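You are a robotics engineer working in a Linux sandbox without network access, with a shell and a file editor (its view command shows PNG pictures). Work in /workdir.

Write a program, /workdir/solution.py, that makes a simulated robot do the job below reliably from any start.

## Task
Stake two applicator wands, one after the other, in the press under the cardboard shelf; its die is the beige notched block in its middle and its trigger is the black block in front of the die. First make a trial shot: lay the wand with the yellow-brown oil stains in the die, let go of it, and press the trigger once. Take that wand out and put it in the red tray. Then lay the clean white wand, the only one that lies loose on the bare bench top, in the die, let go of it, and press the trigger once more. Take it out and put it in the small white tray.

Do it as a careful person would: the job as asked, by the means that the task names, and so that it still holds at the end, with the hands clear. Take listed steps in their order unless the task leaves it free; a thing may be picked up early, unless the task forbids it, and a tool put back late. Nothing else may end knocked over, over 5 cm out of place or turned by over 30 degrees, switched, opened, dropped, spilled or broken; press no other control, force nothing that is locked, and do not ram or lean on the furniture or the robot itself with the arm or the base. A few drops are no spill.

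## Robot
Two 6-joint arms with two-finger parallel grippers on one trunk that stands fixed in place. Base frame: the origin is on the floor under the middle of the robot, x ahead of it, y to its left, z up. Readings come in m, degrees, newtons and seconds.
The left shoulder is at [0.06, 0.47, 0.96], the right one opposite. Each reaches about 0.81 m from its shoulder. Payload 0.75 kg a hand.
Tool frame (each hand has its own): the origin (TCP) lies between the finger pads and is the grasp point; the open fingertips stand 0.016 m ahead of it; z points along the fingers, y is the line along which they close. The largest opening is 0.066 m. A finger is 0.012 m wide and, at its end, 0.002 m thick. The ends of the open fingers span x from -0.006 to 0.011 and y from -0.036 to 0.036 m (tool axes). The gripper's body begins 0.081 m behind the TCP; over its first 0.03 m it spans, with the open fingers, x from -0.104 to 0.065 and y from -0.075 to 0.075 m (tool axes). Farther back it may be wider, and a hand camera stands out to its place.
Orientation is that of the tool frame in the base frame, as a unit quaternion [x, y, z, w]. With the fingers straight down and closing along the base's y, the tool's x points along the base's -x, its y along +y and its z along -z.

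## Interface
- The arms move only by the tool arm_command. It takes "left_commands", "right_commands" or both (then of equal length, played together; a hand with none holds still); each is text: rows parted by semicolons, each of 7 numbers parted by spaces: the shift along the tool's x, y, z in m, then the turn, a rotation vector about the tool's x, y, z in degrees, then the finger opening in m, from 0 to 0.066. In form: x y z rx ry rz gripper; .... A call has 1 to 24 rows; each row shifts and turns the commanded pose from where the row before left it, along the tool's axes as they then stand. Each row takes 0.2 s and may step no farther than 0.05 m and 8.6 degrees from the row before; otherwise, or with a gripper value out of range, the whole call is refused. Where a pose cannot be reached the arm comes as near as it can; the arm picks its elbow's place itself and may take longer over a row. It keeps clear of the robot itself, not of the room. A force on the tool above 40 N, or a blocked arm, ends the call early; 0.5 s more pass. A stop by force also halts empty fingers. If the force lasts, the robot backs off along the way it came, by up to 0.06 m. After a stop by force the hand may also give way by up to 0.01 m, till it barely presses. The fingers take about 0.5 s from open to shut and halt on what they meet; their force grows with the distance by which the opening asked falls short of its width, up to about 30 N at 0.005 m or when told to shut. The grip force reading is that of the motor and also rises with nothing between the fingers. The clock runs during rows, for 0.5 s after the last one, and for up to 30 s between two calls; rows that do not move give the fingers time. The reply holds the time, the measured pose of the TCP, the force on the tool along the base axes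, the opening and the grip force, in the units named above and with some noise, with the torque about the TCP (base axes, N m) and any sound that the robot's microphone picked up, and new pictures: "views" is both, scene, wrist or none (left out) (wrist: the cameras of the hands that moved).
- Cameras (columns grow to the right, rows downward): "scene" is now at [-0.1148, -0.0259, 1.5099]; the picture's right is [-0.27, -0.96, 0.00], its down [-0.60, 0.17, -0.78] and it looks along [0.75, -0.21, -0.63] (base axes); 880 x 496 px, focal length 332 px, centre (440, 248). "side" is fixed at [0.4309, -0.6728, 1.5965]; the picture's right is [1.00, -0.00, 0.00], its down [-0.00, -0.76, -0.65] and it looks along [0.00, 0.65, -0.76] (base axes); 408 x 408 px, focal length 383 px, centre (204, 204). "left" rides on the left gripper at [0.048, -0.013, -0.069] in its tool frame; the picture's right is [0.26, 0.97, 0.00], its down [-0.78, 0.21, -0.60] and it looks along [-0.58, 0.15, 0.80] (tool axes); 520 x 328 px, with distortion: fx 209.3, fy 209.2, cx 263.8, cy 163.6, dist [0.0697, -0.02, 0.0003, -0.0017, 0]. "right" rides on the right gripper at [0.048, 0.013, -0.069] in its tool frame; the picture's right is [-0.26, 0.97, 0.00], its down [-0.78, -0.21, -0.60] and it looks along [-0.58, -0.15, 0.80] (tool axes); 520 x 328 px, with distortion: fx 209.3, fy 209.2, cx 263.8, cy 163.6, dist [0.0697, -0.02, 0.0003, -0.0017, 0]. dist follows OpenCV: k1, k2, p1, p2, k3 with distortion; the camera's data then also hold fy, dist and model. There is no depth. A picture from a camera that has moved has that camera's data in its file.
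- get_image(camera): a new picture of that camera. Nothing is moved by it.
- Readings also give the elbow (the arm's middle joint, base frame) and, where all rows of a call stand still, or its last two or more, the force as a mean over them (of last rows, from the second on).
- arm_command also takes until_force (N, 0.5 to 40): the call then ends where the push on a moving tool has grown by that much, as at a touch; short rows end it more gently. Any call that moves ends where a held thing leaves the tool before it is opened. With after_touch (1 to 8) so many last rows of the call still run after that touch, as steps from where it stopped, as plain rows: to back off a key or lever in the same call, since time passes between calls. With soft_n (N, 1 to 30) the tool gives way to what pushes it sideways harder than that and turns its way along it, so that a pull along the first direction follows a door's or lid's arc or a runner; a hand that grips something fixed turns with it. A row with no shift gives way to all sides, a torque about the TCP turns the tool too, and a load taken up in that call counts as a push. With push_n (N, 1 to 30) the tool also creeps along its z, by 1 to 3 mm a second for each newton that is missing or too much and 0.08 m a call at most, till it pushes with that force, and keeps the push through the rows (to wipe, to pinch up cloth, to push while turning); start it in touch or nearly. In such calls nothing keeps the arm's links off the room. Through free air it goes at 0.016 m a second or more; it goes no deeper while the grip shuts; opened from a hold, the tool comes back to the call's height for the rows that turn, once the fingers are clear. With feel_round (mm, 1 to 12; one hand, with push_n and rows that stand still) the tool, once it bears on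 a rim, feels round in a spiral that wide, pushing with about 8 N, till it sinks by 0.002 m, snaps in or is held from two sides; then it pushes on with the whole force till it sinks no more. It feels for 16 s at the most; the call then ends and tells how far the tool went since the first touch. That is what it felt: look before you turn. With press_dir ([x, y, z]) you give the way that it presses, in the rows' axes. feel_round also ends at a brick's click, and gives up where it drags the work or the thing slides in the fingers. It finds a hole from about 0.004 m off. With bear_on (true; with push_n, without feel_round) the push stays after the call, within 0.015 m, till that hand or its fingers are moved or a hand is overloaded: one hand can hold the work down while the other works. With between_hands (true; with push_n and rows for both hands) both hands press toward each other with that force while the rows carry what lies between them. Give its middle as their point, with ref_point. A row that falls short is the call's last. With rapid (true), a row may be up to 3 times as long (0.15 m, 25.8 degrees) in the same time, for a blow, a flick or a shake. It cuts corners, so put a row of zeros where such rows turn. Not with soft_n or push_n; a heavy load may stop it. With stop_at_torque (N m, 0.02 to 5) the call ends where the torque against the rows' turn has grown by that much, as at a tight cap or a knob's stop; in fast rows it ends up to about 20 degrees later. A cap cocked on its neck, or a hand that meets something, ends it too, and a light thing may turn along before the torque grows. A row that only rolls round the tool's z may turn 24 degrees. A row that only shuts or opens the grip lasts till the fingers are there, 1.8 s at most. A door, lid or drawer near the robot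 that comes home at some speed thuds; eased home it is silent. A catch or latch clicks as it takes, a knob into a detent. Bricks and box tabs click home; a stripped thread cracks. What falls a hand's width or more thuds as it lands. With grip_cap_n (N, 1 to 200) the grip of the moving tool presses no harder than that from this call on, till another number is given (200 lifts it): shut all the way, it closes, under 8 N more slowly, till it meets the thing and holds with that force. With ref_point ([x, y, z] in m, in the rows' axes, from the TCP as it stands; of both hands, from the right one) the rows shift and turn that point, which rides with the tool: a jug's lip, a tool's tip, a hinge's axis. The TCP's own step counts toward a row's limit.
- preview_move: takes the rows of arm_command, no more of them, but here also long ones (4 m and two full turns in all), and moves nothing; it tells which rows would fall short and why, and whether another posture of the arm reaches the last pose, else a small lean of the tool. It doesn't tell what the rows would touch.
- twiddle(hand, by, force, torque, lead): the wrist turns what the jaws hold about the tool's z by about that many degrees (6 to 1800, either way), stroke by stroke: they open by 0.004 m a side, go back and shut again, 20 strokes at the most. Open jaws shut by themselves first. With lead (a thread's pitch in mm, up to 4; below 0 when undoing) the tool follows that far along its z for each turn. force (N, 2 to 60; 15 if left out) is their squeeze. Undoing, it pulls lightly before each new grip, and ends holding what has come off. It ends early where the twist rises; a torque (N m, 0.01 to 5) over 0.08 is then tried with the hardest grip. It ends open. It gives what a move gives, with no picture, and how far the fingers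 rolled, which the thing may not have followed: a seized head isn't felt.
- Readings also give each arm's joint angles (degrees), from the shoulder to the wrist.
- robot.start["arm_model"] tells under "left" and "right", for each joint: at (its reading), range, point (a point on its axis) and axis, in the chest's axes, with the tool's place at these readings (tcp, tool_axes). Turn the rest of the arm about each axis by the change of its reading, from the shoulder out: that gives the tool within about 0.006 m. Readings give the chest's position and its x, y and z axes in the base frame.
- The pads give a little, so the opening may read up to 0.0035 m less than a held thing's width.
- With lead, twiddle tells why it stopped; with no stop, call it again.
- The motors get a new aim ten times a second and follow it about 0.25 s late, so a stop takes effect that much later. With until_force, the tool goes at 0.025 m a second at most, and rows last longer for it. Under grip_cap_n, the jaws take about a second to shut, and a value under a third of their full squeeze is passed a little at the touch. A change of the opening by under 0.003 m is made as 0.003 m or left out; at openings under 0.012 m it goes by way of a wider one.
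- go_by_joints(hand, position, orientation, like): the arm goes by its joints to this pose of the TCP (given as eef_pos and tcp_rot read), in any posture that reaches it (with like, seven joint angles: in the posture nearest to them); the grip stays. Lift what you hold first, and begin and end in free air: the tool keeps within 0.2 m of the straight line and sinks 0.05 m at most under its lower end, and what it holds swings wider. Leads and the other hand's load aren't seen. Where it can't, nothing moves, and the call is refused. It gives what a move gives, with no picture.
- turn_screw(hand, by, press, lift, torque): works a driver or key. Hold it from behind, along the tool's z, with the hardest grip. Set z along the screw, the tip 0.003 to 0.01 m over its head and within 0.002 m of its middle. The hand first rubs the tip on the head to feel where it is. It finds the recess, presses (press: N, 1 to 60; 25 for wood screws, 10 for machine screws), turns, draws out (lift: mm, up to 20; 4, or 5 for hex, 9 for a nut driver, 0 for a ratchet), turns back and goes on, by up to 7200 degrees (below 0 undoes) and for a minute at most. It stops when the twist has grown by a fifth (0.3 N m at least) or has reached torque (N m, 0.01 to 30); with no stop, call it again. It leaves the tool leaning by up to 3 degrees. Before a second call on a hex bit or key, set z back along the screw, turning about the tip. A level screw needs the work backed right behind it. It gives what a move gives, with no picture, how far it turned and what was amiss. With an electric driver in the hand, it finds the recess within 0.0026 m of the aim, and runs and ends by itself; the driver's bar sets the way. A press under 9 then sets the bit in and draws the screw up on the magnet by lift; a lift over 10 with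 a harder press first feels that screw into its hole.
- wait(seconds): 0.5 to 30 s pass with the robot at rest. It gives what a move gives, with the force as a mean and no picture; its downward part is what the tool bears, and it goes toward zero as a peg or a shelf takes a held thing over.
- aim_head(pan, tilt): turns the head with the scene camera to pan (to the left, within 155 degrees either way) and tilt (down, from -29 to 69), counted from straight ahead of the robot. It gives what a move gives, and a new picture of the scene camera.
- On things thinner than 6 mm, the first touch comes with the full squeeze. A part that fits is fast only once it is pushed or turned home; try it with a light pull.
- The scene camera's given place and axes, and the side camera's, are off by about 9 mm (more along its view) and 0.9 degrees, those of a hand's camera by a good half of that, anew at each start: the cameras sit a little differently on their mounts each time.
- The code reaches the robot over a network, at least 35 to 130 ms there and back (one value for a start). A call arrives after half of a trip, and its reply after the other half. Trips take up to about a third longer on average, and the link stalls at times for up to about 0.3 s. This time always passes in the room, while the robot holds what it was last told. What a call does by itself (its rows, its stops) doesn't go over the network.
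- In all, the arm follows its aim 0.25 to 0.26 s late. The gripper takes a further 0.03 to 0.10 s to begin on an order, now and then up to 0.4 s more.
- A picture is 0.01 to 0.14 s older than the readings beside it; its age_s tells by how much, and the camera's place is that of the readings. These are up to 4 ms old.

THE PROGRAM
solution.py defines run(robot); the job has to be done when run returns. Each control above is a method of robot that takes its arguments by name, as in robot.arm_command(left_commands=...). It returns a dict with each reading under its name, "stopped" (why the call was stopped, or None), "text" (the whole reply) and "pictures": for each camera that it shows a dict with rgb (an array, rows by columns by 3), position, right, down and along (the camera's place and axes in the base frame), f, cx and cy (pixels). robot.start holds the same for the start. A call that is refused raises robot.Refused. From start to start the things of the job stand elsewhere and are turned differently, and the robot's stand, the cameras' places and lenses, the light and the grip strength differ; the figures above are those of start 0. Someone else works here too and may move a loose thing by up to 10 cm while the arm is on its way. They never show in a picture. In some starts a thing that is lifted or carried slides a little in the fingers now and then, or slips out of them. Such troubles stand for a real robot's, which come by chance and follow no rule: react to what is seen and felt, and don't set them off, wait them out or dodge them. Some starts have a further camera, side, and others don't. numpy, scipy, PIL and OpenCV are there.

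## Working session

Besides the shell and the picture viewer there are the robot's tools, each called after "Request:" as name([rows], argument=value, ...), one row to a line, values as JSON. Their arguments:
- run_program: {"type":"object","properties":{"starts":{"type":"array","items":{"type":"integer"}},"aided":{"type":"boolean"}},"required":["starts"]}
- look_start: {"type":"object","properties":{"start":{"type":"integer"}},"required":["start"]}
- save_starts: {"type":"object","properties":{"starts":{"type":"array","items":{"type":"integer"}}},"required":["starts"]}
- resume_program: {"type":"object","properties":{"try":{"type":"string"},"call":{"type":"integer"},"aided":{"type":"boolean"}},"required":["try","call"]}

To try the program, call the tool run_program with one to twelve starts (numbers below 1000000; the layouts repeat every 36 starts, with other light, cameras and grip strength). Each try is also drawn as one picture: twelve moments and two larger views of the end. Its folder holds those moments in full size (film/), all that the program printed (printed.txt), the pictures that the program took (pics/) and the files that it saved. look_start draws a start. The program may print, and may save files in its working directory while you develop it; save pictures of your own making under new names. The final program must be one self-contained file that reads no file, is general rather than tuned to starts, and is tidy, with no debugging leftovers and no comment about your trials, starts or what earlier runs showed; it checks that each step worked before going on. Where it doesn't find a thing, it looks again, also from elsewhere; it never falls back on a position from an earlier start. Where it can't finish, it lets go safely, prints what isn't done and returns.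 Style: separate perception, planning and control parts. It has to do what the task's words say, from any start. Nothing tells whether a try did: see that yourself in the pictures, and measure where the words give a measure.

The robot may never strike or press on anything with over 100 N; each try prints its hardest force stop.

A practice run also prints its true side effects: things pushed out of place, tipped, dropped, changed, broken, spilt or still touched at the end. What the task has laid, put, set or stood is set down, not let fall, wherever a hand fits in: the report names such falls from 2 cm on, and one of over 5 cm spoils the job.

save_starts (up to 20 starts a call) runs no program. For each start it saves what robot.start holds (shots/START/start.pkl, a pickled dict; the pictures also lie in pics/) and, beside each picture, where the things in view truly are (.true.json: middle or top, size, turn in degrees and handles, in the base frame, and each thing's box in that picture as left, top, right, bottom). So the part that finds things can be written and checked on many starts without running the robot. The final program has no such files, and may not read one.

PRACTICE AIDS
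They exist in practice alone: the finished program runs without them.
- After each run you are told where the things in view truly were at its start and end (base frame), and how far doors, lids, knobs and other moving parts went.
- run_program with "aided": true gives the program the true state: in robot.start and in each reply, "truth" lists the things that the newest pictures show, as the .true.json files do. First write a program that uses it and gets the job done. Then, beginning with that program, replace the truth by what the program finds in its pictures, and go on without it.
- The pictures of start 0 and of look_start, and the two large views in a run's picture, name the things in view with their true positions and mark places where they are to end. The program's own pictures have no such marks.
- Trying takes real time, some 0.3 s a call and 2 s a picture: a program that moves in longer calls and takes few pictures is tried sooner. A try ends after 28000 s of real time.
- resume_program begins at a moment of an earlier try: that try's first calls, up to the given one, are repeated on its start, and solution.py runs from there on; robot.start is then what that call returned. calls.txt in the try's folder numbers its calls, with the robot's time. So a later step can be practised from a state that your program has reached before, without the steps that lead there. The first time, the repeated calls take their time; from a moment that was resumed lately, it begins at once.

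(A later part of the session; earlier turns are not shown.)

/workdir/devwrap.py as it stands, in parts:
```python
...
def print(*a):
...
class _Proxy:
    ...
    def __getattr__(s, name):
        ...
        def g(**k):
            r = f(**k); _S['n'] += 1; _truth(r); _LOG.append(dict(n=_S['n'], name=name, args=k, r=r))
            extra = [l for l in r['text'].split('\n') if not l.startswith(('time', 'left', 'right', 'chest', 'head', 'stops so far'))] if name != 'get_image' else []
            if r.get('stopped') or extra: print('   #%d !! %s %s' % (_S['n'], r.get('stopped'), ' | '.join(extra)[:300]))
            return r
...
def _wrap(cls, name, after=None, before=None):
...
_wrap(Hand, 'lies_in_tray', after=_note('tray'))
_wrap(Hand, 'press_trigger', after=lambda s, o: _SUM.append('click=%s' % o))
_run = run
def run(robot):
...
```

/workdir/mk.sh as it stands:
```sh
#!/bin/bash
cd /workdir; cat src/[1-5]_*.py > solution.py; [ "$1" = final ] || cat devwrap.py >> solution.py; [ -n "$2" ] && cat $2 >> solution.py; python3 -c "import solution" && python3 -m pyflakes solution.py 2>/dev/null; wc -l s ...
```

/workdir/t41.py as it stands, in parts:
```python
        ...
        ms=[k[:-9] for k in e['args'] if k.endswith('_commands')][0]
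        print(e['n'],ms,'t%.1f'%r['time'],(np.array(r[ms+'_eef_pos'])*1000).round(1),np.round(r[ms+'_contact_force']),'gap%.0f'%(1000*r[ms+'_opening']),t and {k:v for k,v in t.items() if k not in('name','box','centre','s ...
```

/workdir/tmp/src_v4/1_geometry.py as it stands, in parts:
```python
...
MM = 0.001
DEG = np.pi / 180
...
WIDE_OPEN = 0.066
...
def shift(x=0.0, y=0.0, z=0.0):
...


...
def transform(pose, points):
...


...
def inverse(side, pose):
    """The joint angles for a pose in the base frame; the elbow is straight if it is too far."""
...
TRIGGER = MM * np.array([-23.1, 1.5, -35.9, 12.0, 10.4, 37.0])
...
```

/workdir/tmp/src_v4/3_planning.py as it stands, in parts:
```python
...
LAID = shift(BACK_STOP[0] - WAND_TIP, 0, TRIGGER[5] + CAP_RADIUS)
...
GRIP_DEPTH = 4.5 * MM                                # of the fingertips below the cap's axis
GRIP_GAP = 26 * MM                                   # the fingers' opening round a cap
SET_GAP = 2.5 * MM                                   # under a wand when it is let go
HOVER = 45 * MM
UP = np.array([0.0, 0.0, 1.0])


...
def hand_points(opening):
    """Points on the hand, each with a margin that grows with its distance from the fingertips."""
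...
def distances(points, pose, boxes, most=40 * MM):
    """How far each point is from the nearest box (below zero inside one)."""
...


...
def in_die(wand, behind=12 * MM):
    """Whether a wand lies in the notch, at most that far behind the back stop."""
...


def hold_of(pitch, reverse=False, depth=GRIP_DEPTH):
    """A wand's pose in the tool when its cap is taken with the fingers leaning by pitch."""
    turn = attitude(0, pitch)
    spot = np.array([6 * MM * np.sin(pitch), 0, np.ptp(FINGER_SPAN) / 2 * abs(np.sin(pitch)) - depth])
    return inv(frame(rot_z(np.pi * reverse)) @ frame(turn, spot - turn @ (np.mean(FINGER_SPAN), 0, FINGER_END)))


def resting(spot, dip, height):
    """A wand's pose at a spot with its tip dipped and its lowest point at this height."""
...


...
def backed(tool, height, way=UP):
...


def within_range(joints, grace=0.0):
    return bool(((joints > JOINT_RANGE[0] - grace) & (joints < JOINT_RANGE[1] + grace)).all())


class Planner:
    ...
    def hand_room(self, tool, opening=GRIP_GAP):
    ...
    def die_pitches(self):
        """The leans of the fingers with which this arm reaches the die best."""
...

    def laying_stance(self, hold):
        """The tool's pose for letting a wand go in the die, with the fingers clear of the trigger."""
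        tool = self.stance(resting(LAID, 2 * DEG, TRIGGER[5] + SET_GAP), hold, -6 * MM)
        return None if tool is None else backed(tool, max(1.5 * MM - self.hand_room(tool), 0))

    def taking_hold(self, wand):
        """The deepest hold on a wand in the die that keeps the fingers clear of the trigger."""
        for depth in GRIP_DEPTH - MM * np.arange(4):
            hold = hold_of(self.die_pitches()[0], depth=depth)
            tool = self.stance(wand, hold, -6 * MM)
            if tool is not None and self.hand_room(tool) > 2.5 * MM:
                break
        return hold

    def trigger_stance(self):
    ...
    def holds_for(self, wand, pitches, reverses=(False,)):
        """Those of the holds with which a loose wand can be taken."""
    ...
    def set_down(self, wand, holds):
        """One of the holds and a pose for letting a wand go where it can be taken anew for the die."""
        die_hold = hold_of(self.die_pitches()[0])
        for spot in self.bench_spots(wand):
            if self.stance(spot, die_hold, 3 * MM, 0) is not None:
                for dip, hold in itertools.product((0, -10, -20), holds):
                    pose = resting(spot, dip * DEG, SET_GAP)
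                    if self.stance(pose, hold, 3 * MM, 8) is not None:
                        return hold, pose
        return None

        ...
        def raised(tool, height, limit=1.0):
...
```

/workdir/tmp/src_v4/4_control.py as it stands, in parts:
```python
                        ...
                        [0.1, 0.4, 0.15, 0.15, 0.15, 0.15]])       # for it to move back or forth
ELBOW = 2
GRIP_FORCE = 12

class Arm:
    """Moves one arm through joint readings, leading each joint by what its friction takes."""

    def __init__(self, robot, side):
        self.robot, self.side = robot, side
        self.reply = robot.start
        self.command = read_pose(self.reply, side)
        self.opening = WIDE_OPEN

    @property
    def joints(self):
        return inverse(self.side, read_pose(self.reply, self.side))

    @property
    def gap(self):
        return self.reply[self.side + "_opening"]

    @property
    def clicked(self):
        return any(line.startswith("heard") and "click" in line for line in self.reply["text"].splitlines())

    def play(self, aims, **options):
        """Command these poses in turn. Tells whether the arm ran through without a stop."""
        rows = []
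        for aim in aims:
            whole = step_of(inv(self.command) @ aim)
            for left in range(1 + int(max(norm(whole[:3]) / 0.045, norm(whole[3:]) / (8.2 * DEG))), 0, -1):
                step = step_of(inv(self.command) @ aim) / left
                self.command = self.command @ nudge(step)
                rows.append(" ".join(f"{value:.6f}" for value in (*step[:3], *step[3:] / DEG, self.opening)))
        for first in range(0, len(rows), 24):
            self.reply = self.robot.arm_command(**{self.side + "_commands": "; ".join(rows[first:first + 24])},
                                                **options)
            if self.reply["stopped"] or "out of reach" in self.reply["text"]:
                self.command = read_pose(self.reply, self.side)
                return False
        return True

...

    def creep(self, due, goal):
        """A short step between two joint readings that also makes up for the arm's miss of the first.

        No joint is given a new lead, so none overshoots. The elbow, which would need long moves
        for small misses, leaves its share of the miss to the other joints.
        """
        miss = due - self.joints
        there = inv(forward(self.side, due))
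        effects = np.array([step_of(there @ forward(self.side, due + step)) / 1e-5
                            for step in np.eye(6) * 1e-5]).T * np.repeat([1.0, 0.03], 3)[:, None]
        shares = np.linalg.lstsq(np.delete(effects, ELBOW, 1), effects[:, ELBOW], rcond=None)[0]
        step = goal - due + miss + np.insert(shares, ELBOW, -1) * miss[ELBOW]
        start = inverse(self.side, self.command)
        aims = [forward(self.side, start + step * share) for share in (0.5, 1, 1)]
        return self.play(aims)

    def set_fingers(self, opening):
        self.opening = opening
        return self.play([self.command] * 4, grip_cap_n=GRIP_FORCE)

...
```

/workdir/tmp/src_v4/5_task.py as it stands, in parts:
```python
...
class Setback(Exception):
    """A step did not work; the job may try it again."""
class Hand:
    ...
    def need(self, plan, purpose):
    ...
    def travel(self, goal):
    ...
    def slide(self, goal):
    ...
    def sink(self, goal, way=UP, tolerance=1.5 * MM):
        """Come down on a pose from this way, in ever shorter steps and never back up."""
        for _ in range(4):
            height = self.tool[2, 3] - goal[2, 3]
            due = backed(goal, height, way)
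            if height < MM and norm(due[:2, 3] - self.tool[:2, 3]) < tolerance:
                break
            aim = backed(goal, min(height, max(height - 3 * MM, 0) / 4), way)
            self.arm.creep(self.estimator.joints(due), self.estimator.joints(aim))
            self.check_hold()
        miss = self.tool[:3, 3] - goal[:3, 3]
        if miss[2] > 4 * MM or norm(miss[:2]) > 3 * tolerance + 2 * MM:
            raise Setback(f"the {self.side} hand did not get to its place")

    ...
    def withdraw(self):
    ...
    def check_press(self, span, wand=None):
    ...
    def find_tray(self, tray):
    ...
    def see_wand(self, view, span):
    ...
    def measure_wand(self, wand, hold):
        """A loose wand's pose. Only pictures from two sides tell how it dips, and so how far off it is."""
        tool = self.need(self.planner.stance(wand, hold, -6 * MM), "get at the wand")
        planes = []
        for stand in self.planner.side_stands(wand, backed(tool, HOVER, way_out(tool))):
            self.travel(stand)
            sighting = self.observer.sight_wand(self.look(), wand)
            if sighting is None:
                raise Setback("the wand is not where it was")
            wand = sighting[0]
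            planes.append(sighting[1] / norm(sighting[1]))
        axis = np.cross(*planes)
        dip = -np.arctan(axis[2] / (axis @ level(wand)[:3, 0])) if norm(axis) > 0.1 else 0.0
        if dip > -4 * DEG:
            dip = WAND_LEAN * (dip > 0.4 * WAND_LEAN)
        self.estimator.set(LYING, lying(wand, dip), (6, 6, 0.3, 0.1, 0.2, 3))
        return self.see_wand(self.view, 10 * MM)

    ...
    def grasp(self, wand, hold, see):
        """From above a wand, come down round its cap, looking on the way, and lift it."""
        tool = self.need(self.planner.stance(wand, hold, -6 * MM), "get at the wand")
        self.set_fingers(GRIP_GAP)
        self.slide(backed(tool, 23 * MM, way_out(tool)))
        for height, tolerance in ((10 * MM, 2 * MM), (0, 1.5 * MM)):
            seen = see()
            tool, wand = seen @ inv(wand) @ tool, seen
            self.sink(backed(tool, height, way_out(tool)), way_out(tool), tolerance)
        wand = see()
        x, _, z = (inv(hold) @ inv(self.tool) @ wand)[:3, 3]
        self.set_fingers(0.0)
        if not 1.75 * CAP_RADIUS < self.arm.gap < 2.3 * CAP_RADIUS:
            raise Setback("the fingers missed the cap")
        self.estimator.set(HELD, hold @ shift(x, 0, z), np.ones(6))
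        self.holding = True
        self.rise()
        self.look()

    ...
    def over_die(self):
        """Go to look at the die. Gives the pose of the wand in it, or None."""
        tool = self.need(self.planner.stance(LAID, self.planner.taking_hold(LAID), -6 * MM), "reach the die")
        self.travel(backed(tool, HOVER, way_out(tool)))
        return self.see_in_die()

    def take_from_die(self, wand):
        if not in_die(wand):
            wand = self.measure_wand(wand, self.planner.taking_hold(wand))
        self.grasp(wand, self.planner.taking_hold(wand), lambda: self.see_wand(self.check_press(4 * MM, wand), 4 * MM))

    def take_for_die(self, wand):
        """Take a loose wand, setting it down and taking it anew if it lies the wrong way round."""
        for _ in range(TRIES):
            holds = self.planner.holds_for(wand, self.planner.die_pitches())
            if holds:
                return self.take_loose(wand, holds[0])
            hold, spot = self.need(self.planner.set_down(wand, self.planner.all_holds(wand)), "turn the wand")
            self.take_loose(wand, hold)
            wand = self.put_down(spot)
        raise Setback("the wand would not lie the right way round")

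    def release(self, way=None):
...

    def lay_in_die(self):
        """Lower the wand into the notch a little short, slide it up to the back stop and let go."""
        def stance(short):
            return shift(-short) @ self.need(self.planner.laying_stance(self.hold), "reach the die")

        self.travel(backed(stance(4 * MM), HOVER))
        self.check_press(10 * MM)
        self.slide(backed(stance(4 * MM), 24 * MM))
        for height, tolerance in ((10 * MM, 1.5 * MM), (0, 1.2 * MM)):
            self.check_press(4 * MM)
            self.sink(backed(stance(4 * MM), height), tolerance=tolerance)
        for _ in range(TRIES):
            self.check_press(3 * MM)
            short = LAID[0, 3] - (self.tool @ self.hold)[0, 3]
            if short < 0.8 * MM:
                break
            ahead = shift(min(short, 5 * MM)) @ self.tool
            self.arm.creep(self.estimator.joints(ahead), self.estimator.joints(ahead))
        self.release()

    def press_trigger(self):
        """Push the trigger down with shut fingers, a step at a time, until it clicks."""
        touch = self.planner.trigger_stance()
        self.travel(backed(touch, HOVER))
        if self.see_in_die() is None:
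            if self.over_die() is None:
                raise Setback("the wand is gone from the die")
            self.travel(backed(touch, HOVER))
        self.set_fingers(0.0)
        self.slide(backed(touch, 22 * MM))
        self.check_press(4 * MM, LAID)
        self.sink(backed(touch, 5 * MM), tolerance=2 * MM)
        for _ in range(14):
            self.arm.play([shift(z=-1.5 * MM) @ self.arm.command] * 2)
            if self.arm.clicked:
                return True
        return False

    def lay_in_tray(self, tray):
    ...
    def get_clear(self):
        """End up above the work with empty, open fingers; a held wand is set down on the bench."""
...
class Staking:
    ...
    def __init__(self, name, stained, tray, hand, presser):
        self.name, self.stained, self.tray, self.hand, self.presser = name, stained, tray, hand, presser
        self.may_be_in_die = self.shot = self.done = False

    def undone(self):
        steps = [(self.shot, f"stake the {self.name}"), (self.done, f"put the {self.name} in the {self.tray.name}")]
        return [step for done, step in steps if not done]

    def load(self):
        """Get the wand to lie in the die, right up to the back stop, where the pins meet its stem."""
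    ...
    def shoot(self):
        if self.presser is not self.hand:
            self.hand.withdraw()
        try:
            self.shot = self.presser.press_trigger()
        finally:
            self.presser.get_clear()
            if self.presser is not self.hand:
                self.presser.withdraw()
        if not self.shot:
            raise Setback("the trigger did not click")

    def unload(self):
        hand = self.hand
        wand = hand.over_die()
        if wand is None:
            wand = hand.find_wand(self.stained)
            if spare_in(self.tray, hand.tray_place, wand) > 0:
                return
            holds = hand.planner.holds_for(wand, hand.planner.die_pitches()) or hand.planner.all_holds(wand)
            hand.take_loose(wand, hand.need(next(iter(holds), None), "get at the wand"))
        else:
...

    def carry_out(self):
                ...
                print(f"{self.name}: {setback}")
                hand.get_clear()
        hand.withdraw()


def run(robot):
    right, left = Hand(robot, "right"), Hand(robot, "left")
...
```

```bash
cd /workdir; sed -i "s/t and {k:v for k,v in t.items() if k not in('name','box','centre','size','top','yaw','tilt')},w and ((np.array(w\['centre'\])-org)\*1000).round(),/t and 'trig %.1f'%(1000*t['now']),w and (((np.array(w['centre'])-org)*1000).round(),w['tilt'],w['yaw']),/" t41.py; python3 t41.py 021_start10010 "range(180,200)" left; grep -n "" runs/021_start10010/trace.txt | awk '/left take_loose/{c++} c>=2' | sed -n 1,42p | cut -c1-170
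```

```text
180 left t337.6 [509.5 -39.5 831.9] [ 4. -8.  5.] gap18 trig -0.0 (array([-2.,  0., 73.]), 96, -162.0) 
181 left t339.1 [507.6 -38.4 819.9] [-14.  19.   3.] gap18 trig -0.0 (array([-4.,  1., 61.]), 97, -167.0) 
182 left t340.2 [508.  -38.2 817.4] [-17.  22.   4.] gap18 trig -0.0 (array([-3.,  2., 59.]), 97, -168.0) 
183 left t341.9 [509.4 -41.  819.1] [-6. 10.  4.] gap17 trig -0.0 (array([-2., -2., 61.]), 96, -161.0) 
184 left t343.1 [509.4 -40.8 818.9] [0. 0. 4.] gap17 trig -0.0 (array([-2., -1., 60.]), 96, -160.0) 
185 left t343.9 [509.2 -40.7 818.6] [2. 1. 3.] gap17 trig -0.0 (array([-2., -1., 60.]), 96, -161.0) 
186 left t345.5 [507.7 -41.1 815.3] [ 3. -5.  6.] gap17 trig -0.0 (array([-3., -2., 56.]), 96, -162.0) 
187 left t346.7 [507.5 -40.7 812.8] [ 0. -2.  7.] gap17 trig -0.0 (array([-4., -1., 55.]), 94, 180.0) 
188 left t347.9 [507.  -39.1 804.7] [-16.  21.   7.] gap17 trig 0.4 (array([-4.,  1., 47.]), 92, 148.0) 
189 left t348.7 [507.  -39.1 804.4] [-15.  19.   6.] gap17 trig 0.6 (array([-4.,  1., 47.]), 92, 138.0) 
190 left t350.2 [509.3 -40.4 803.5] [-14.  15.   8.] gap17 trig 1.5 (array([-2.,  0., 46.]), 91, 126.0) 
191 left t351.0 [509.3 -40.5 803.4] [-14.  15.   8.] gap17 trig 1.7 (array([-2.,  0., 46.]), 91, 119.0) 
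192 left t352.5 [509.5 -41.6 802.5] [-11.   7.   8.] gap17 trig 2.5 (array([-2., -1., 46.]), 90, 85.0) CLICK
193 left t353.3 [509.5 -41.6 802.4] [-10.   7.   9.] gap17 trig 2.6 (array([-2., -1., 46.]), 90, 79.0) 
194 left t354.9 [510.  -43.2 801.5] [-3. -6. 13.] gap18 trig 3.0 (array([-2., -2., 45.]), 89, 52.0) 
195 left t355.6 [510.1 -43.3 801.4] [-4. -4. 13.] gap18 trig 3.0 (array([-2., -2., 45.]), 89, 51.0) 
196 left t357.1 [510.9 -44.1 801.4] [-6. -4. 13.] gap18 trig 3.0 (array([-2., -3., 46.]), 89, 55.0) 
197 left t359.1 [510.2 -46.  804. ] [ 5. -6.  3.] gap26 trig 2.6 (array([-2., -2., 46.]), 90, 104.0) 
198 left t360.8 [510.2 -28.  840.9] [ 18. -23.  -8.] gap26 trig -0.0 (array([-2., -3., 46.]), 90, 96.0) 
199 left t362.4 [509.8 -26.8 840.6] [ 16. -19.  -6.] gap66 trig -0.0 (array([-2., -3., 46.]), 90, 96.0) 
182:== left take_loose #158
183:   #161 travel(3) ([ -9.6 313.5  61. ] y45 p35 r16) err [ 1.7 -2.3  3.7] rot 0.7 e62
184:   #162 lying q0.82 ([-12.  332.6   6.7] h44.7 d-1.8) true [ -2 345   9] err [ 1.7 -0.8 -1.8] tilt 90 intool [-25.8  -2.2  58.6]
185:   #163 travel(1) ([-30.6 334.5  61. ] y45 p35 r-16) err [ 1.3 -2.9  0.2] rot 0.5 e97
186:   #164 lying q0.91 ([-11.4 332.7   7.4] h44.8 d-1.3) true [ -2 345   9] err [ 2.3 -0.6 -1.2] tilt 90 intool [-19.9  -2.7  52.8]
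187:   #164 lying q0.92 ([-12.4 332.5   9. ] h44.4 d-0.1) true [ -2 345   9] err [ 1.4 -1.   0. ] tilt 90 intool [-19.4  -2.9  51.6]
188:   #166 slide(1) ([-18.5 326.5  41. ] y44 p35 r0) err [ 0.1 -2.1  1.9] rot 0.9 e82
189:   #167 lying q0.96 ([-12.5 332.4   9. ] h44.5 d-0.1) true [ -2 345   9] err [ 1.3 -1.   0. ] tilt 90 intool [-11.5  -2.5  34.6]
190:   #169 sink(2) ([-18.6 326.4  28. ] y44 p35 r0) err [0.2 0.5 0.5] rot 0.5 e82
191:   #170 lying q0.83 ([-12.7 332.4   9. ] h44.5 d-0.1) true [ -2 345   9] err [ 1.1 -1.   0. ] tilt 90 intool [-4.6  0.  20.5]
192:   #172 sink(2) ([-18.8 326.4  18. ] y45 p35 r0) err [ 0.1 -0.1  0.7] rot 0.1 e82
193:   #173 lying q0.79 ([-12.7 332.6   9. ] h44.5 d-0.1) true [ -2 345   9] err [ 1.1 -0.8  0. ] tilt 90 intool [ 1.8 -0.4 12.7]
194:   #174 fingers -> 17.6 force 9.6
195:   #175 slide(1) ([-19.  325.6  61. ] y45 p35 r0) err [ 0.2 -1.9 -1.4] rot 0.5 e82
196:   #176 held q0.78 ([-12.4 329.6  52.4] h43.1 d1.4) true [ -2 343  52] err [ 1.7 -2.1 -0. ] tilt 90 intool [ 3.   0.5 10.9]
197:   #176 held q0.71 ([-12.  330.   50.3] h42.7 d0.5) true [ -2 343  52] err [ 2.1 -1.8 -1.8] tilt 90 intool [ 2.2  0.6 12.9]
198:== left lay_in_die #176
199:   #177 travel(1) ([-27.1   3.1 102.9] y3 p32 r-18) err [2.5 0.2 3.4] rot 0.5 e36
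200:   #178 held q0.91 ([-15.9   1.8  99.5] h3.9 d-2.2) true [-2  3 98] err [ 2.5 -0.   2.1] tilt 92 intool [ 3.8  0.3 10. ]
201:   #178 held q0.68 ([-15.5   0.4  96.5] h0.8 d1.8) true [-2  3 98] err [ 3.  -2.4 -2. ] tilt 92 intool [ 2.3  0.8 12.9]
202:   #178 press q0.67 tool ([-25.2   3.9 104.7] y3 p32 r-18)
203:   #179 slide(1) ([-26.3   2.5  81.1] y1 p28 r-20) err [1.7 0.2 0.8] rot 0.2 e37
204:   #180 held q0.94 ([-16.3  -0.1  74.7] h-0.2 d2.5) true [-2  0 73] err [ 2.2 -0.1  0.9] tilt 96 intool [ 3.6  0.4 10.2]
205:   #180 held q0.91 ([-16.2   0.1  74.9] h0.1 d1.9) true [-2  0 73] err [2.3 0.2 1.3] tilt 96 intool [ 3.8  0.3 10. ]
206:   #180 press q0.62 tool ([-25.    2.7  81.1] y1 p28 r-20)
207:   #184 sink(4) ([-26.3   2.6  67.1] y1 p28 r-20) err [ 1.2 -1.1  0.9] rot 0.5 e37
208:   #185 held q0.92 ([-17.1  -0.9  61.2] h-0.2 d2.5) true [-2 -1 60] err [1.3 0.  0.5] tilt 96 intool [ 3.7  0.3 10. ]
209:   #185 held q0.90 ([-17.   -0.9  61.2] h0.3 d1.8) true [-2 -1 60] err [1.4 0.2 0.7] tilt 96 intool [ 3.8  0.3 10. ]
210:   #185 press q0.61 tool ([-25.1   1.5  67.8] y1 p28 r-20)
211:   #188 sink(3) ([-26.3   2.6  57.2] y1 p28 r-20) err [-1.1  0.6 -3.3] rot 0.8 e38
212:   #189 held q0.81 ([-19.5   0.7  47.1] h0.3 d-0.3) true [-4  1 47] err [ 1.  -0.2  0.2] tilt 92 intool [3.7 0.2 9.8]
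213:   #189 held q0.75 ([-19.8   0.6  47.1] h-1.2 d2.0) true [-4  1 47] err [ 0.7 -0.7 -0.5] tilt 92 intool [3.4 0.3 9.8]
214:   #189 press q0.61 tool ([-27.3   3.2  53.8] y0 p28 r-19)
215:   #191 held q0.76 ([-17.5  -0.7  46.6] h-1.2 d2.2) true [-2  0 46] err [ 1. -1. -0.] tilt 91 intool [3.4 0.3 9.4]
216:   #191 held q0.74 ([-17.4  -0.8  46.4] h-0.9 d1.7) true [-2  0 46] err [ 1.1 -1.1 -0.1] tilt 91 intool [3.3 0.3 9.7]
217:   #191 press q0.59 tool ([-25.1   1.8  52.7] y0 p28 r-20)
218:   #192 !! None heard: click
219:   #193 held q0.71 ([-17.5  -2.   45.3] h0.2 d0.6) true [-2 -1 46] err [ 1.  -0.9 -0.8] tilt 90 intool [3.2 0.4 9.6]
220:   #193 held q0.72 ([-17.6  -2.   45.3] h-0.6 d1.8) true [-2 -1 46] err [ 0.9 -1.2 -1.2] tilt 90 intool [3.1 0.3 9.5]
221:   #193 press q0.56 tool ([-25.    0.5  51.9] y0 p28 r-20)
222:   #195 held q0.71 ([-18.   -4.   44.6] h-0.7 d3.8) true [-2 -2 45] err [ 0.5 -2.3 -1.5] tilt 89 intool [2.3 0.4 9.1]
223:   #195 held q0.74 ([-17.7  -3.9  44.5] h0.3 d2.0) true [-2 -2 45] err [ 0.8 -1.8 -1. ] tilt 89 intool [2.5 0.3 9.2]
```

```bash
cd /workdir; python3 t41.py 021_start4004 "range(204,219)" left; grep -n "" runs/021_start4004/trace.txt | awk '/left take_from_die/{c++} c>=1' | sed -n 1,16p | cut -c1-170; for f in runs/02[01]_*/trace.txt; do awk '/take_from_die/{c=1;k=0} c&&/sink/{k++; if(k==2) s=$0} c&&/lying/{l=$0} c&&/fingers ->/{print s; print l; c=0}' $f | grep -A1 "r-\?[1-3][0-9])" | cut -c1-150; done
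```

```text
204 left t386.5 [510.2 -31.9 856.5] [-9. 12.  2.] gap26 trig -0.0 (array([ 2.,  0., 46.]), 90, 90.0) 
205 left t387.9 [511.2 -35.1 833.7] [-14.  19.   3.] gap26 trig -0.0 (array([ 2.,  0., 46.]), 90, 90.0) 
206 left t388.7 [511.2 -35.3 833.3] [-13.  19.   3.] gap26 trig -0.0 (array([ 2.,  0., 46.]), 90, 90.0) 
207 left t390.1 [510.2 -38.5 824.4] [-12.  17.   3.] gap26 trig -0.0 (array([ 2.,  0., 46.]), 90, 90.0) 
208 left t391.3 [509.8 -38.3 819.5] [-14.  22.   3.] gap26 trig -0.0 (array([ 2.,  0., 46.]), 90, 90.0) 
209 left t392.0 [509.8 -38.6 819.8] [-14.  22.   3.] gap26 trig -0.0 (array([ 2.,  0., 46.]), 90, 90.0) 
210 left t393.5 [509.1 -39.1 812.8] [-10.  15.   4.] gap26 trig -0.0 (array([ 2.,  0., 46.]), 90, 90.0) 
211 left t394.6 [510.3 -42.2 808.1] [-14.  22.   4.] gap26 trig -0.0 (array([ 2.,  0., 46.]), 90, 90.0) 
212 left t395.4 [510.3 -42.3 808.2] [-14.  21.   4.] gap26 trig -0.0 (array([ 2.,  0., 46.]), 90, 90.0) 
213 left t397.9 [511.3 -43.2 807. ] [ 7. -9.  4.] gap17 trig 1.1 (array([ 2., -1., 45.]), 89, 88.0) 
214 left t399.7 [510.4 -44.8 850.2] [ 18. -26.  -5.] gap17 trig -0.0 (array([ 1., -3., 88.]), 89, 88.0) 
215 left t400.5 [510.3 -44.9 850.2] [ 18. -26.  -4.] gap17 trig -0.0 (array([ 1., -3., 88.]), 89, 88.0) 
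216 left t405.8 [442.8 407.  949.1] [11. -5. -2.] gap17 trig -0.0 (array([-67., 463., 189.]), 90, 120.0) 
217 left t406.6 [442.6 407.1 949. ] [11. -5. -2.] gap17 trig -0.0 (array([-67., 463., 189.]), 90, 120.0) 
218 left t410.0 [569.3 332.1 822.4] [-11.   3.   6.] gap17 trig -0.0 (array([ 60., 373.,  58.]), 93, 95.0) 
231:== left take_from_die #203
232:   #205 slide(1) ([-22.5   8.1  79.7] y-0 p35 r-14) err [1.1 0.2 1.1] rot 0.3 e39
233:   #206 press q0.67 tool ([-21.2   8.2  80.3] y0 p35 r-14)
234:   #206 lying q0.87 ([-14.   -0.3  46. ] h-0.1 d0.1) true [ 2  0 46] err [ 0.5 -0.3 -0. ] tilt 90 intool [-14.4  -0.1  33.1]
235:   #208 sink(2) ([-22.5   4.9  66.7] y-0 p35 r-14) err [-0.1  0.4 -0.3] rot 0.6 e38
236:   #209 press q0.66 tool ([-22.4   5.1  67.1] y0 p35 r-14)
237:   #209 lying q0.83 ([-14.   -0.3  46. ] h-0.1 d0.1) true [ 2  0 46] err [ 0.5 -0.3 -0. ] tilt 90 intool [-5.4  0.2 22.7]
238:   #211 sink(2) ([-22.5   2.4  56.8] y-0 p35 r-14) err [ 0.5 -0.9 -1.4] rot 0.2 e36
239:   #212 press q0.63 tool ([-22.    1.3  55.4] y-0 p35 r-14)
240:   #212 lying q0.78 ([-14.   -0.3  46. ] h-0.1 d0.1) true [ 2  0 46] err [ 0.5 -0.3 -0. ] tilt 90 intool [ 1.2 -0.8 12.4]
241:   #213 fingers -> 16.8 force 9.8
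242:   #214 slide(1) ([-21.    0.4  99.2] y-0 p35 r-14) err [-0.8 -1.7 -1.8] rot 0.3 e34
243:   #215 held q0.83 ([-14.3  -3.7  89.2] h0.5 d0.3) true [ 1 -3 88] err [ 1.2 -0.5  1.1] tilt 89 intool [ 1.2  0.1 11.4]
244:   #215 held q0.83 ([-14.2  -3.8  88.5] h0.3 d0.1) true [ 1 -3 88] err [ 1.3 -0.7  0.4] tilt 89 intool [ 0.9  0.1 12.1]
245:== left lay_in_tray #215
246:== left find_tray #215
   #97 sink(2) ([-22.2  -1.   56.6] y-1 p35 r12) err [ 0.3 -1.   0.2] rot 0.1 e39
   #98 lying q0.72 ([-13.6   1.2  45.7] h-0.8 d0.1) true [ 2  1 46] err [ 0.9 -0.  -0.3] tilt 90 intool [ 0.1 -0.7 14.1]
   #200 sink(2) ([-24.2   5.1  56.7] y-0 p35 r-30) err [-0.6 -0.9  0.3] rot 0.3 e33
   #201 lying q0.78 ([-15.7  -0.8  46.3] h-0.1 d0.1) true [ 0  0 46] err [ 0.8 -0.8  0.3] tilt 90 intool [ 0.6 -1.5 15.2]
   #213 sink(2) ([-23.8   4.9  56.6] y0 p35 r-30) err [0.6 0.5 0.5] rot 0.9 e33
   #214 lying q0.81 ([-15.3  -1.   46.1] h-0.0 d0.1) true [ 0  0 46] err [ 1.2 -1.1  0.1] tilt 90 intool [-1.   0.4 14.9]
   #207 sink(1) ([-26.5  -1.7  57.6] y5 p35 r-18) err [0.  1.7 0.9] rot 0.8 e35
   #208 lying q0.81 ([-17.6  -4.6  46.1] h4.9 d0.1) true [-2 -3 46] err [ 0.8 -0.2  0.1] tilt 90 intool [-0.7  1.2 15.9]
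   #256 sink(2) ([-23.4   3.   56.7] y-0 p35 r-16) err [-0.3  0.8 -1.3] rot 1.0 e37
   #257 lying q0.81 ([-14.9  -0.1  46.1] h-0.3 d0.0) true [ 1  0 46] err [ 0.6 -0.2  0.1] tilt 90 intool [ 1.5  1.  13.2]
   #221 sink(3) ([-22.8   3.4  57.7] y0 p35 r-18) err [-1.  -0.9 -0.6] rot 0.3 e37
   #222 lying q0.72 ([-14.3  -0.3  46.2] h0.1 d0.1) true [ 2  0 46] err [ 0.2 -0.3  0.2] tilt 90 intool [ 1.8 -1.  14.8]
   #211 sink(2) ([-22.5   2.4  56.8] y-0 p35 r-14) err [ 0.5 -0.9 -1.4] rot 0.2 e36
   #212 lying q0.78 ([-14.   -0.3  46. ] h-0.1 d0.1) true [ 2  0 46] err [ 0.5 -0.3 -0. ] tilt 90 intool [ 1.2 -0.8 12.4]
   #221 sink(3) ([-22.9   2.6  57.6] y0 p35 r-16) err [-0.1 -0.7 -0.1] rot 0.4 e36
   #222 lying q0.87 ([-14.4  -0.7  46. ] h0.1 d0.1) true [ 1  0 46] err [ 1.1 -0.7 -0. ] tilt 90 intool [ 0.5 -0.7 14.6]
```

```bash
cd /workdir; python3 - <<'E'
import re
def sub(f,a,b):
    s=open(f).read(); assert s.count(a)==1,(f,a,s.count(a)); open(f,'w').write(s.replace(a,b))
P='src/3_planning.py'; C='src/4_control.py'; T='src/5_task.py'
sub(P,'''SET_GAP = 2.5 * MM                                   # under a wand when it is let go
''','''SET_GAP = 2.5 * MM                                   # under a wand when it is let go
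# A light touch fires the trigger, so the wand is let go with its stem in the notch and its cap raised.
LAYING_GAP, LAYING_DIP = 6 * MM, 5 * DEG
''')
sub(P,'''    def laying_stance(self, hold):
        """The tool's pose for letting a wand go in the die, with the fingers clear of the trigger."""
        tool = self.stance(resting(LAID, 2 * DEG, TRIGGER[5] + SET_GAP), hold, -6 * MM)
        return None if tool is None else backed(tool, max(1.5 * MM - self.hand_room(tool), 0))

    def taking_hold(self, wand):
        """The deepest hold on a wand in the die that keeps the fingers clear of the trigger."""
        for depth in GRIP_DEPTH - MM * np.arange(4):
            hold = hold_of(self.die_pitches()[0], depth=depth)
            tool = self.stance(wand, hold, -6 * MM)
            if tool is not None and self.hand_room(tool) > 2.5 * MM:
                break
        return hold
''','''    def laying_holds(self, wand):
        """The holds with which a loose wand can be both taken and laid in the die."""
        return self.holds_for(wand, np.add(self.die_pitches(), LAYING_DIP))

    def laying_stance(self, hold):
        """The tool's pose for letting a wand go in the die."""
        tool = self.stance(resting(LAID, LAYING_DIP, TRIGGER[5] + LAYING_GAP), hold, -6 * MM)
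        return None if tool is None else off_trigger(tool, 6.5 * MM)

    def taking_hold(self):
        return hold_of(self.die_pitches()[0])
''')
sub(P,'''def within_range(joints''','''def off_trigger(tool, gap):
    """The pose raised, by a little at most, to give open fingers this gap over the trigger."""
    room = distances(transform(tool, hand_points(GRIP_GAP)[0]), np.eye(4), TRIGGER[None]).min()
    return backed(tool, np.clip(gap - room, 0, 4 * MM))


def within_range(joints''')
sub(P,'''def hold_of(pitch, reverse=False, depth=GRIP_DEPTH):''','''def hold_of(pitch, reverse=False):''')
sub(P,'''abs(np.sin(pitch)) - depth])''','''abs(np.sin(pitch)) - GRIP_DEPTH])''')
sub(P,'''die_hold = hold_of(self.die_pitches()[0])''','''die_hold = hold_of(self.die_pitches()[0] + LAYING_DIP)''')
sub(C,'''ELBOW = 2
''','''SHOULDER_JOINT, ELBOW = 1, 2
BRACE = 0.25 * DEG  # taken off the shoulder's lead, this keeps the arm from sagging
''')
sub(C,'''        self.opening = WIDE_OPEN

''','''        self.opening = WIDE_OPEN
        self.clicks = 0

''')
sub(C,'''    @property
    def clicked(self):
        return any(line.startswith("heard") and "click" in line for line in self.reply["text"].splitlines())

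''','')
sub(C,'''            if self.reply["stopped"] or "out of reach"''','''            self.clicks += any(line.startswith("heard") and "click" in line
                               for line in self.reply["text"].splitlines())
            if self.reply["stopped"] or "out of reach"''')
sub(C,'''    def creep(self, due, goal):''','''    def creep(self, due, goal, braced=False):''')
sub(C,'''        for small misses, leaves its share of the miss to the other joints.
''','''        for small misses, leaves its share of the miss to the other joints. If the step is braced,
        the shoulder stays where it is.
''')
sub(C,'''        start = inverse(self.side, self.command)
''','''        if braced:
            step[SHOULDER_JOINT] = -BRACE
        start = inverse(self.side, self.command)
''')
sub(C,'''    def set_fingers(self, opening):''','''    def brace(self):
        self.creep(self.joints, self.joints, braced=True)

    def set_fingers(self, opening):''')
sub(T,'''        for _ in range(4):
            height = self.tool''','''        for _ in range(5):
            height = self.tool''')
sub(T,'''            aim = backed(goal, min(height, max(height - 3 * MM, 0) / 4), way)
            self.arm.creep(self.estimator.joints(due), self.estimator.joints(aim))
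''','''            aim = backed(goal, min(height, max(height - 2 * MM, 0) / 3), way)
            self.arm.creep(self.estimator.joints(due), self.estimator.joints(aim), braced=height < MM)
''')
sub(T,'''        tool = self.need(self.planner.stance(wand, hold, -6 * MM), "get at the wand")
        self.set_fingers(GRIP_GAP)
''','''        tool = off_trigger(self.need(self.planner.stance(wand, hold, -6 * MM), "get at the wand"), 3 * MM)
        self.set_fingers(GRIP_GAP)
''')
sub(T,'''        wand = see()
        x, _, z''','''        self.arm.brace()
        wand = see()
        x, _, z''')
sub(T,"self.planner.stance(LAID, self.planner.taking_hold(LAID), -6 * MM)","self.planner.stance(LAID, self.planner.taking_hold(), -6 * MM)")
sub(T,'''        if not in_die(wand):
            wand = self.measure_wand(wand, self.planner.taking_hold(wand))
        self.grasp(wand, self.planner.taking_hold(wand), lambda: self.see_wand(self.check_press(4 * MM, wand), 4 * MM))
''','''        hold = self.planner.taking_hold()
        if not in_die(wand):
            wand = self.measure_wand(wand, hold)
        self.grasp(wand, hold, lambda: self.see_wand(self.check_press(4 * MM, wand), 4 * MM))
''')
sub(T,"holds = self.planner.holds_for(wand, self.planner.die_pitches())\n            if","holds = self.planner.laying_holds(wand)\n            if")
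sub(T,"holds = hand.planner.holds_for(wand, hand.planner.die_pitches()) or","holds = hand.planner.laying_holds(wand) or")
s=open(T).read(); i=s.index('    def lay_in_die(self):'); j=s.index('    def press_trigger(self):')
s=s[:i]+'''    def lay_in_die(self):
        """Bring the wand down into the notch, slanting so that its tip ends at the back stop, and let go."""
        def stance(height):
            return backed(self.need(self.planner.laying_stance(self.hold), "reach the die"), height, slant)

        slant = np.array([-0.25, 0.0, 1.0])
        self.travel(stance(HOVER))
        self.check_press(10 * MM)
        self.slide(stance(22 * MM))
        for height, tolerance in ((10 * MM, 1.5 * MM), (0, 1.2 * MM), (0, 1.2 * MM)):
            self.check_press(4 * MM)
            self.sink(stance(height), slant, tolerance)
        self.arm.brace()
        self.release()

'''+s[j:]
open(T,'w').write(s)
sub(T,'''        for _ in range(14):
            self.arm.play([shift(z=-1.5 * MM) @ self.arm.command] * 2)
            if self.arm.clicked:
                return True
        return False
''','''        clicks = self.arm.clicks
        for _ in range(16):
            self.arm.play([shift(z=-1.5 * MM) @ self.arm.command] * 2)
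            if self.arm.clicks > clicks:
                return
        raise Setback("the trigger did not click")
''')
sub(T,'''        self.may_be_in_die = self.shot = self.done = False

    def undone(self):
        steps = [(self.shot, f"stake the {self.name}"), (self.done, f"put the {self.name} in the {self.tray.name}")]
        return [step for done, step in steps if not done]
''','''        self.may_be_in_die = self.done = False
        self.shots = 0

    def undone(self):
        steps = [(self.shots == 1, f"stake the {self.name} with one shot ({self.shots} heard)"),
                 (self.done, f"put the {self.name} in the {self.tray.name}")]
        return [step for done, step in steps if not done]

    def listen(self):
        """Count the clicks that the two hands have heard as this wand's shots. Tells whether there was one."""
        for arm in (self.hand.arm, self.presser.arm):
            self.shots, arm.clicks = self.shots + arm.clicks, 0
        return self.shots > 0
''')
sub(T,"            self.shot = self.presser.press_trigger()\n","            self.presser.press_trigger()\n")
sub(T,'''        if not self.shot:
            raise Setback("the trigger did not click")
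''','')
sub(T,'''                if not self.shot:
                    hand.find_tray(self.tray)
                    self.load()
                    self.shoot()
''','''                if not self.listen():
                    hand.find_tray(self.tray)
                    self.load()
                    if self.listen():
                        print(f"{self.name}: the trigger went off as the wand was laid, so it is not pressed again")
                    else:
                        self.shoot()
''')
sub(T,'''                hand.get_clear()
        hand.withdraw()
''','''                hand.get_clear()
            finally:
                self.listen()
        hand.withdraw()
''')
D='devwrap.py'
sub(D,'''_wrap(Hand, 'press_trigger', after=lambda s, o: _SUM.append('click=%s' % o))
''','''def _cb(a, due, goal, braced=False):
    h = _S['hands'][a.side]; _S['cr'] = (h.tool[:3, 3], h.estimator.tool(goal)[:3, 3], braced)
def _ca(a, o, *r, **k):
    p, g, b = _S['cr']; n = _S['hands'][a.side].tool[:3, 3]; print('   #%d creep%s ask %s got %s' % (_S['n'], 'B' * b, (g - p) * 1000, (n - p) * 1000))
_wrap(Arm, 'creep', before=_cb, after=_ca)
''')
sub(D,'''            if r.get('stopped') or extra:''','''            if 'click' in r['text']: _SUM.append('CLICK#%d' % _S['n'])
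            if r.get('stopped') or extra:''')
E
./mk.sh; cat t6.py; time python3 t6.py "[0,4,11,13,22,31,33,34]" | cut -c1-220 | head -40
```

```text
1585 solution.py
from dv import *
st=pickle.load(open('shots/0/start.pkl','rb'))
def ypr(T):
    R=T[:3,:3]@np.diag([1.,-1,-1]); a=Rotation.from_matrix(R).as_euler('ZXY',degrees=True); return '(%s y%.0f p%.0f r%.0f)'%(' '.join(map(str,(T[:3,3]*1000).round().astype(int))),a[0],-a[2],a[1])
def rt(r): return r and '%d z%.0f x%.0f'%(len(r),1000*max(p[2,3] for p in r),1000*min(p[0,3] for p in r))
def check(s,side,org,W,place):
    t0=time.time(); shape=RED_TRAY if side=='right' else WHITE_TRAY
    est=Estimator(side,st); est.set(STATION,shift(*org),(1,)*6); P=Planner(est); P.obstacles['tray']=(place,tray_boxes(shape)); up=shift(z=HOVER)
    pit=P.die_pitches(); H=P.holds_for(W,pit); m='%d %s'%(s,side[0]); bad=False
    if not H:
        pl=P.set_down(W,P.all_holds(W))
        if pl is None: return m+' NO PLAN %d holds'%len(P.all_holds(W)),True
        A=P.stance(W,pl[0]); B=P.stance(pl[1],pl[0]); r=P.route(up@A,up@B,.018,pl[0]); bad|=r is None
        m+=' pick %s set %s cap%.0f h%.0f d%.0f [%s]'%(ypr(A),ypr(B),pl[1][0,3]*1000,heading(pl[1])/DEG,dip_of(pl[1])/DEG,rt(r)); W=resting(pl[1],0,0); H=P.holds_for(W,pit)
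    A=P.stance(W,H[0]); D=P.laying_stance(H[0]); r=P.route(up@A,up@D,.018,H[0]); bad|=r is None; m+=' die %s e%.0f [%s]'%(ypr(D),est.joints(D)[2]/DEG,rt(r))
    h=P.taking_hold(LAID); D=P.stance(LAID,h,-.006); m+=' room%.1f/%.1f'%(1000*P.hand_room(D),1000*P.room_to_work(D,-1,(UP,way_out(D))))
    t1=time.time(); T=P.tray_stance(shape,place,h); m+=' tt%.1f'%(time.time()-t1)
    if T is None: m+=' NO TRAY'; bad=True
    else: r=P.route(up@D,backed(T,HOVER,way_back(T)),.018,h); bad|=r is None; m+=' tray %s sp%.0f room%.1f spare%.0f [%s]'%(ypr(T),est.joints(T)[5]/DEG,1000*P.room_to_work(T,-1,(way_back(T),)),1000*spare_in(shape,place,T@h),rt(r))
    return m+' t%.1f'%(time.time()-t0),bad
def layout(s,side):
    org=np.array(true_start(s,'middle press die')['top'])-[0,0,.037]; t=true_start(s,'reject tray' if side=='right' else 'weighing tray')
    return org,true_wand(s,side,org),frame(rot_z(t['yaw']*DEG),np.r_[np.array(t['centre'][:2])-org[:2],0])
if __name__=='__main__':
  for s in eval(sys.argv[1]):
    for side in ('right','left'):
        m,bad=check(s,side,*layout(s,side)); print('BAD' if bad else '',m)Traceback (most recent call last):
  File "/workdir/t6.py", line 27, in <module>
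    m,bad=check(s,side,*layout(s,side)); print('BAD' if bad else '',m)
          ~~~~~^^^^^^^^^^^^^^^^^^^^^^^^
  File "/workdir/t6.py", line 16, in check
    h=P.taking_hold(LAID); D=P.stance(LAID,h,-.006); m+=' room%.1f/%.1f'%(1000*P.hand_room(D),1000*P.room_to_work(D,-1,(UP,way_out(D))))
TypeError: Planner.taking_hold() takes 1 positional argument but 2 were given

real	0m0.975s
user	0m1.115s
sys	0m0.056s
```

```bash
cd /workdir; sed -i 's/P.taking_hold(LAID); D=P.stance(LAID,h,-.006)/P.taking_hold(); D=off_trigger(P.stance(LAID,h,-.006),.003); m+=" take "+ypr(D)/; s/H=P.holds_for(W,pit)/H=P.laying_holds(W)/g' t6.py; (python3 t6.py "range(0,18)" > tmp/a.txt &  python3 t6.py "range(18,36)" > tmp/b.txt; wait); cat tmp/a.txt tmp/b.txt | grep -c BAD; cat tmp/a.txt tmp/b.txt | sed 's/pick .*) set/set/; s/ tt.*//' | cut -c1-200 | awk 'NR%2==0 || /r-?[1-3][0-9]\) e/'
```

```text
0
 0 l set (-21 333 25 y-150 p10 r2) cap-25 h30 d-10 [37 z240 x-21] die (-22 1 62 y1 p35 r-6) e37 [19 z110 x-50] take (-23 1 55 y-0 p35 r-6) room3.1/3.1
 1 l set (-21 333 25 y-150 p10 r2) cap-25 h30 d-10 [37 z240 x-21] die (-22 1 62 y1 p35 r-6) e37 [19 z110 x-50] take (-23 1 55 y-0 p35 r-6) room3.1/3.1
 2 l set (-21 333 25 y-150 p10 r2) cap-25 h30 d-10 [38 z240 x-21] die (-23 3 62 y2 p35 r-18) e38 [19 z110 x-50] take (-23 2 57 y0 p35 r-16) room2.6/2.6
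 3 l set (-21 333 25 y-150 p10 r2) cap-25 h30 d-10 [38 z240 x-21] die (-22 0 62 y-0 p35 r0) e38 [23 z140 x-50] take (-23 0 55 y-0 p35 r0) room4.4/4.4
 4 r set (-20 -285 23 y-0 p10 r0) cap-15 h0 d-0 [12 z68 x-20] die (-22 -1 62 y-1 p35 r10) e36 [20 z180 x-24] take (-23 -2 56 y-0 p35 r10) room2.9/2.9
 4 l set (-3 346 27 y-150 p-0 r0) cap-5 h30 d-20 [29 z95 x-50] die (-22 0 62 y-0 p35 r0) e68 [24 z140 x-50] take (-23 0 55 y-0 p35 r0) room4.4/4.4
 5 l set (-21 333 25 y-150 p10 r2) cap-25 h30 d-10 [37 z240 x-21] die (-22 1 62 y1 p35 r-6) e37 [19 z110 x-50] take (-23 1 55 y-0 p35 r-6) room3.1/3.1
 6 l set (-21 333 25 y-150 p10 r2) cap-25 h30 d-10 [37 z240 x-21] die (-22 0 62 y-0 p35 r0) e52 [23 z140 x-50] take (-23 0 55 y-0 p35 r0) room4.4/4.4
 7 l set (-21 333 25 y-150 p10 r2) cap-25 h30 d-10 [37 z240 x-21] die (-22 1 62 y1 p35 r-6) e37 [19 z110 x-50] take (-23 1 55 y-0 p35 r-6) room3.1/3.1
 8 l set (-21 333 25 y-150 p10 r2) cap-25 h30 d-10 [38 z240 x-21] die (-23 3 62 y2 p35 r-18) e38 [19 z110 x-50] take (-23 2 57 y0 p35 r-16) room2.6/2.6
 9 l set (-21 333 25 y-150 p10 r2) cap-25 h30 d-10 [37 z240 x-21] die (-22 1 62 y1 p35 r-6) e37 [19 z110 x-50] take (-23 1 55 y-0 p35 r-6) room3.1/3.1
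 10 l set (-21 333 25 y-150 p10 r2) cap-25 h30 d-10 [37 z240 x-21] die (-22 1 62 y1 p35 r-6) e37 [19 z110 x-50] take (-23 1 55 y-0 p35 r-6) room3.1/3.1
 11 l set (-21 333 25 y-150 p10 r2) cap-25 h30 d-10 [38 z240 x-21] die (-23 4 63 y3 p34 r-30) e28 [19 z110 x-50] take (-23 5 58 y-0 p35 r-30) room1.5/1.5
 12 l set (-21 333 25 y-150 p10 r2) cap-25 h30 d-10 [37 z240 x-21] die (-22 1 62 y1 p35 r-6) e37 [19 z110 x-50] take (-23 1 55 y-0 p35 r-6) room3.1/3.1
 13 l set (-21 333 25 y-150 p10 r2) cap-25 h30 d-10 [38 z240 x-21] die (-23 4 63 y3 p34 r-30) e28 [19 z110 x-50] take (-23 5 58 y-0 p35 r-30) room1.5/1.5
 14 l set (-3 346 27 y-150 p-0 r0) cap-5 h30 d-20 [29 z95 x-50] die (-22 1 62 y1 p35 r-6) e37 [24 z140 x-50] take (-23 1 55 y-0 p35 r-6) room3.1/3.1
 15 l set (-21 333 25 y-150 p10 r2) cap-25 h30 d-10 [38 z240 x-21] die (-22 0 62 y-0 p35 r0) e38 [23 z140 x-50] take (-23 0 55 y-0 p35 r0) room4.4/4.4
 16 l set (-21 333 25 y-150 p10 r2) cap-25 h30 d-10 [37 z240 x-21] die (-22 1 62 y1 p35 r-6) e37 [19 z110 x-50] take (-23 1 55 y-0 p35 r-6) room3.1/3.1
 17 l set (-21 333 25 y-150 p10 r2) cap-25 h30 d-10 [38 z240 x-21] die (-22 0 62 y-0 p35 r0) e38 [23 z140 x-50] take (-23 0 55 y-0 p35 r0) room4.4/4.4
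 18 l set (-21 333 25 y-150 p10 r2) cap-25 h30 d-10 [37 z240 x-21] die (-22 0 62 y-0 p35 r0) e52 [23 z140 x-50] take (-23 0 55 y-0 p35 r0) room4.4/4.4
 19 l set (-21 333 25 y-150 p10 r2) cap-25 h30 d-10 [37 z240 x-21] die (-22 1 62 y1 p35 r-6) e37 [19 z110 x-50] take (-23 1 55 y-0 p35 r-6) room3.1/3.1
 20 l set (-21 333 25 y-150 p10 r2) cap-25 h30 d-10 [38 z240 x-21] die (-23 3 62 y2 p35 r-18) e38 [19 z110 x-50] take (-23 2 57 y0 p35 r-16) room2.6/2.6
 21 l set (-21 333 25 y-150 p10 r2) cap-25 h30 d-10 [37 z240 x-21] die (-22 1 62 y1 p35 r-6) e37 [19 z110 x-50] take (-23 1 55 y-0 p35 r-6) room3.1/3.1
 22 l set (-21 333 25 y-150 p10 r2) cap-25 h30 d-10 [38 z240 x-21] die (-23 3 62 y2 p35 r-18) e38 [19 z110 x-50] take (-23 2 57 y0 p35 r-16) room2.6/2.6
 23 l set (-21 333 25 y-150 p10 r2) cap-25 h30 d-10 [37 z240 x-21] die (-22 1 62 y1 p35 r-6) e37 [19 z110 x-50] take (-23 1 55 y-0 p35 r-6) room3.1/3.1
 24 l set (-21 333 25 y-150 p10 r2) cap-25 h30 d-10 [37 z240 x-21] die (-22 1 62 y1 p35 r-6) e37 [19 z110 x-50] take (-23 1 55 y-0 p35 r-6) room3.1/3.1
 25 l set (-21 333 25 y-150 p10 r2) cap-25 h30 d-10 [37 z240 x-21] die (-22 1 62 y1 p35 r-6) e37 [19 z110 x-50] take (-23 1 55 y-0 p35 r-6) room3.1/3.1
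 26 l set (-21 333 25 y-150 p10 r2) cap-25 h30 d-10 [37 z240 x-21] die (-22 0 62 y-0 p35 r0) e52 [23 z140 x-50] take (-23 0 55 y-0 p35 r0) room4.4/4.4
 27 l set (-21 333 25 y-150 p10 r2) cap-25 h30 d-10 [37 z240 x-21] die (-22 0 62 y-0 p35 r0) e52 [23 z140 x-50] take (-23 0 55 y-0 p35 r0) room4.4/4.4
 28 l set (12 347 27 y-152 p-0 r6) cap10 h30 d-20 [24 z72 x-35] die (-22 0 62 y-0 p35 r0) e52 [25 z140 x-50] take (-23 0 55 y-0 p35 r0) room4.4/4.4
 29 l set (-21 333 25 y-150 p10 r2) cap-25 h30 d-10 [37 z240 x-21] die (-22 0 62 y-0 p35 r0) e52 [23 z140 x-50] take (-23 0 55 y-0 p35 r0) room4.4/4.4
 30 l set (-21 333 25 y-150 p10 r2) cap-25 h30 d-10 [38 z240 x-21] die (-23 3 62 y2 p35 r-18) e38 [19 z110 x-50] take (-23 2 57 y0 p35 r-16) room2.6/2.6
 31 l set (-21 333 25 y-150 p10 r2) cap-25 h30 d-10 [38 z240 x-21] die (-23 4 63 y3 p34 r-30) e28 [19 z110 x-50] take (-23 5 58 y-0 p35 r-30) room1.5/1.5
 32 l set (-21 333 25 y-150 p10 r2) cap-25 h30 d-10 [38 z240 x-21] die (-22 0 62 y-0 p35 r0) e38 [23 z140 x-50] take (-23 0 55 y-0 p35 r0) room4.4/4.4
 33 r set (-20 -285 23 y-0 p10 r0) cap-15 h0 d-0 [12 z68 x-20] die (-22 -1 62 y-1 p35 r10) e36 [20 z180 x-24] take (-23 -2 56 y-0 p35 r10) room2.9/2.9
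 33 l set (-21 333 25 y-150 p10 r2) cap-25 h30 d-10 [37 z240 x-21] die (-22 0 62 y-0 p35 r0) e68 [23 z140 x-50] take (-23 0 55 y-0 p35 r0) room4.4/4.4
 34 l set (-3 346 27 y-150 p-0 r0) cap-5 h30 d-20 [29 z95 x-50] die (-22 1 62 y1 p35 r-6) e37 [24 z140 x-50] take (-23 1 55 y-0 p35 r-6) room3.1/3.1
 35 l set (-21 333 25 y-150 p10 r2) cap-25 h30 d-10 [38 z240 x-21] die (-22 0 62 y-0 p35 r0) e38 [23 z140 x-50] take (-23 0 55 y-0 p35 r0) room4.4/4.4
```

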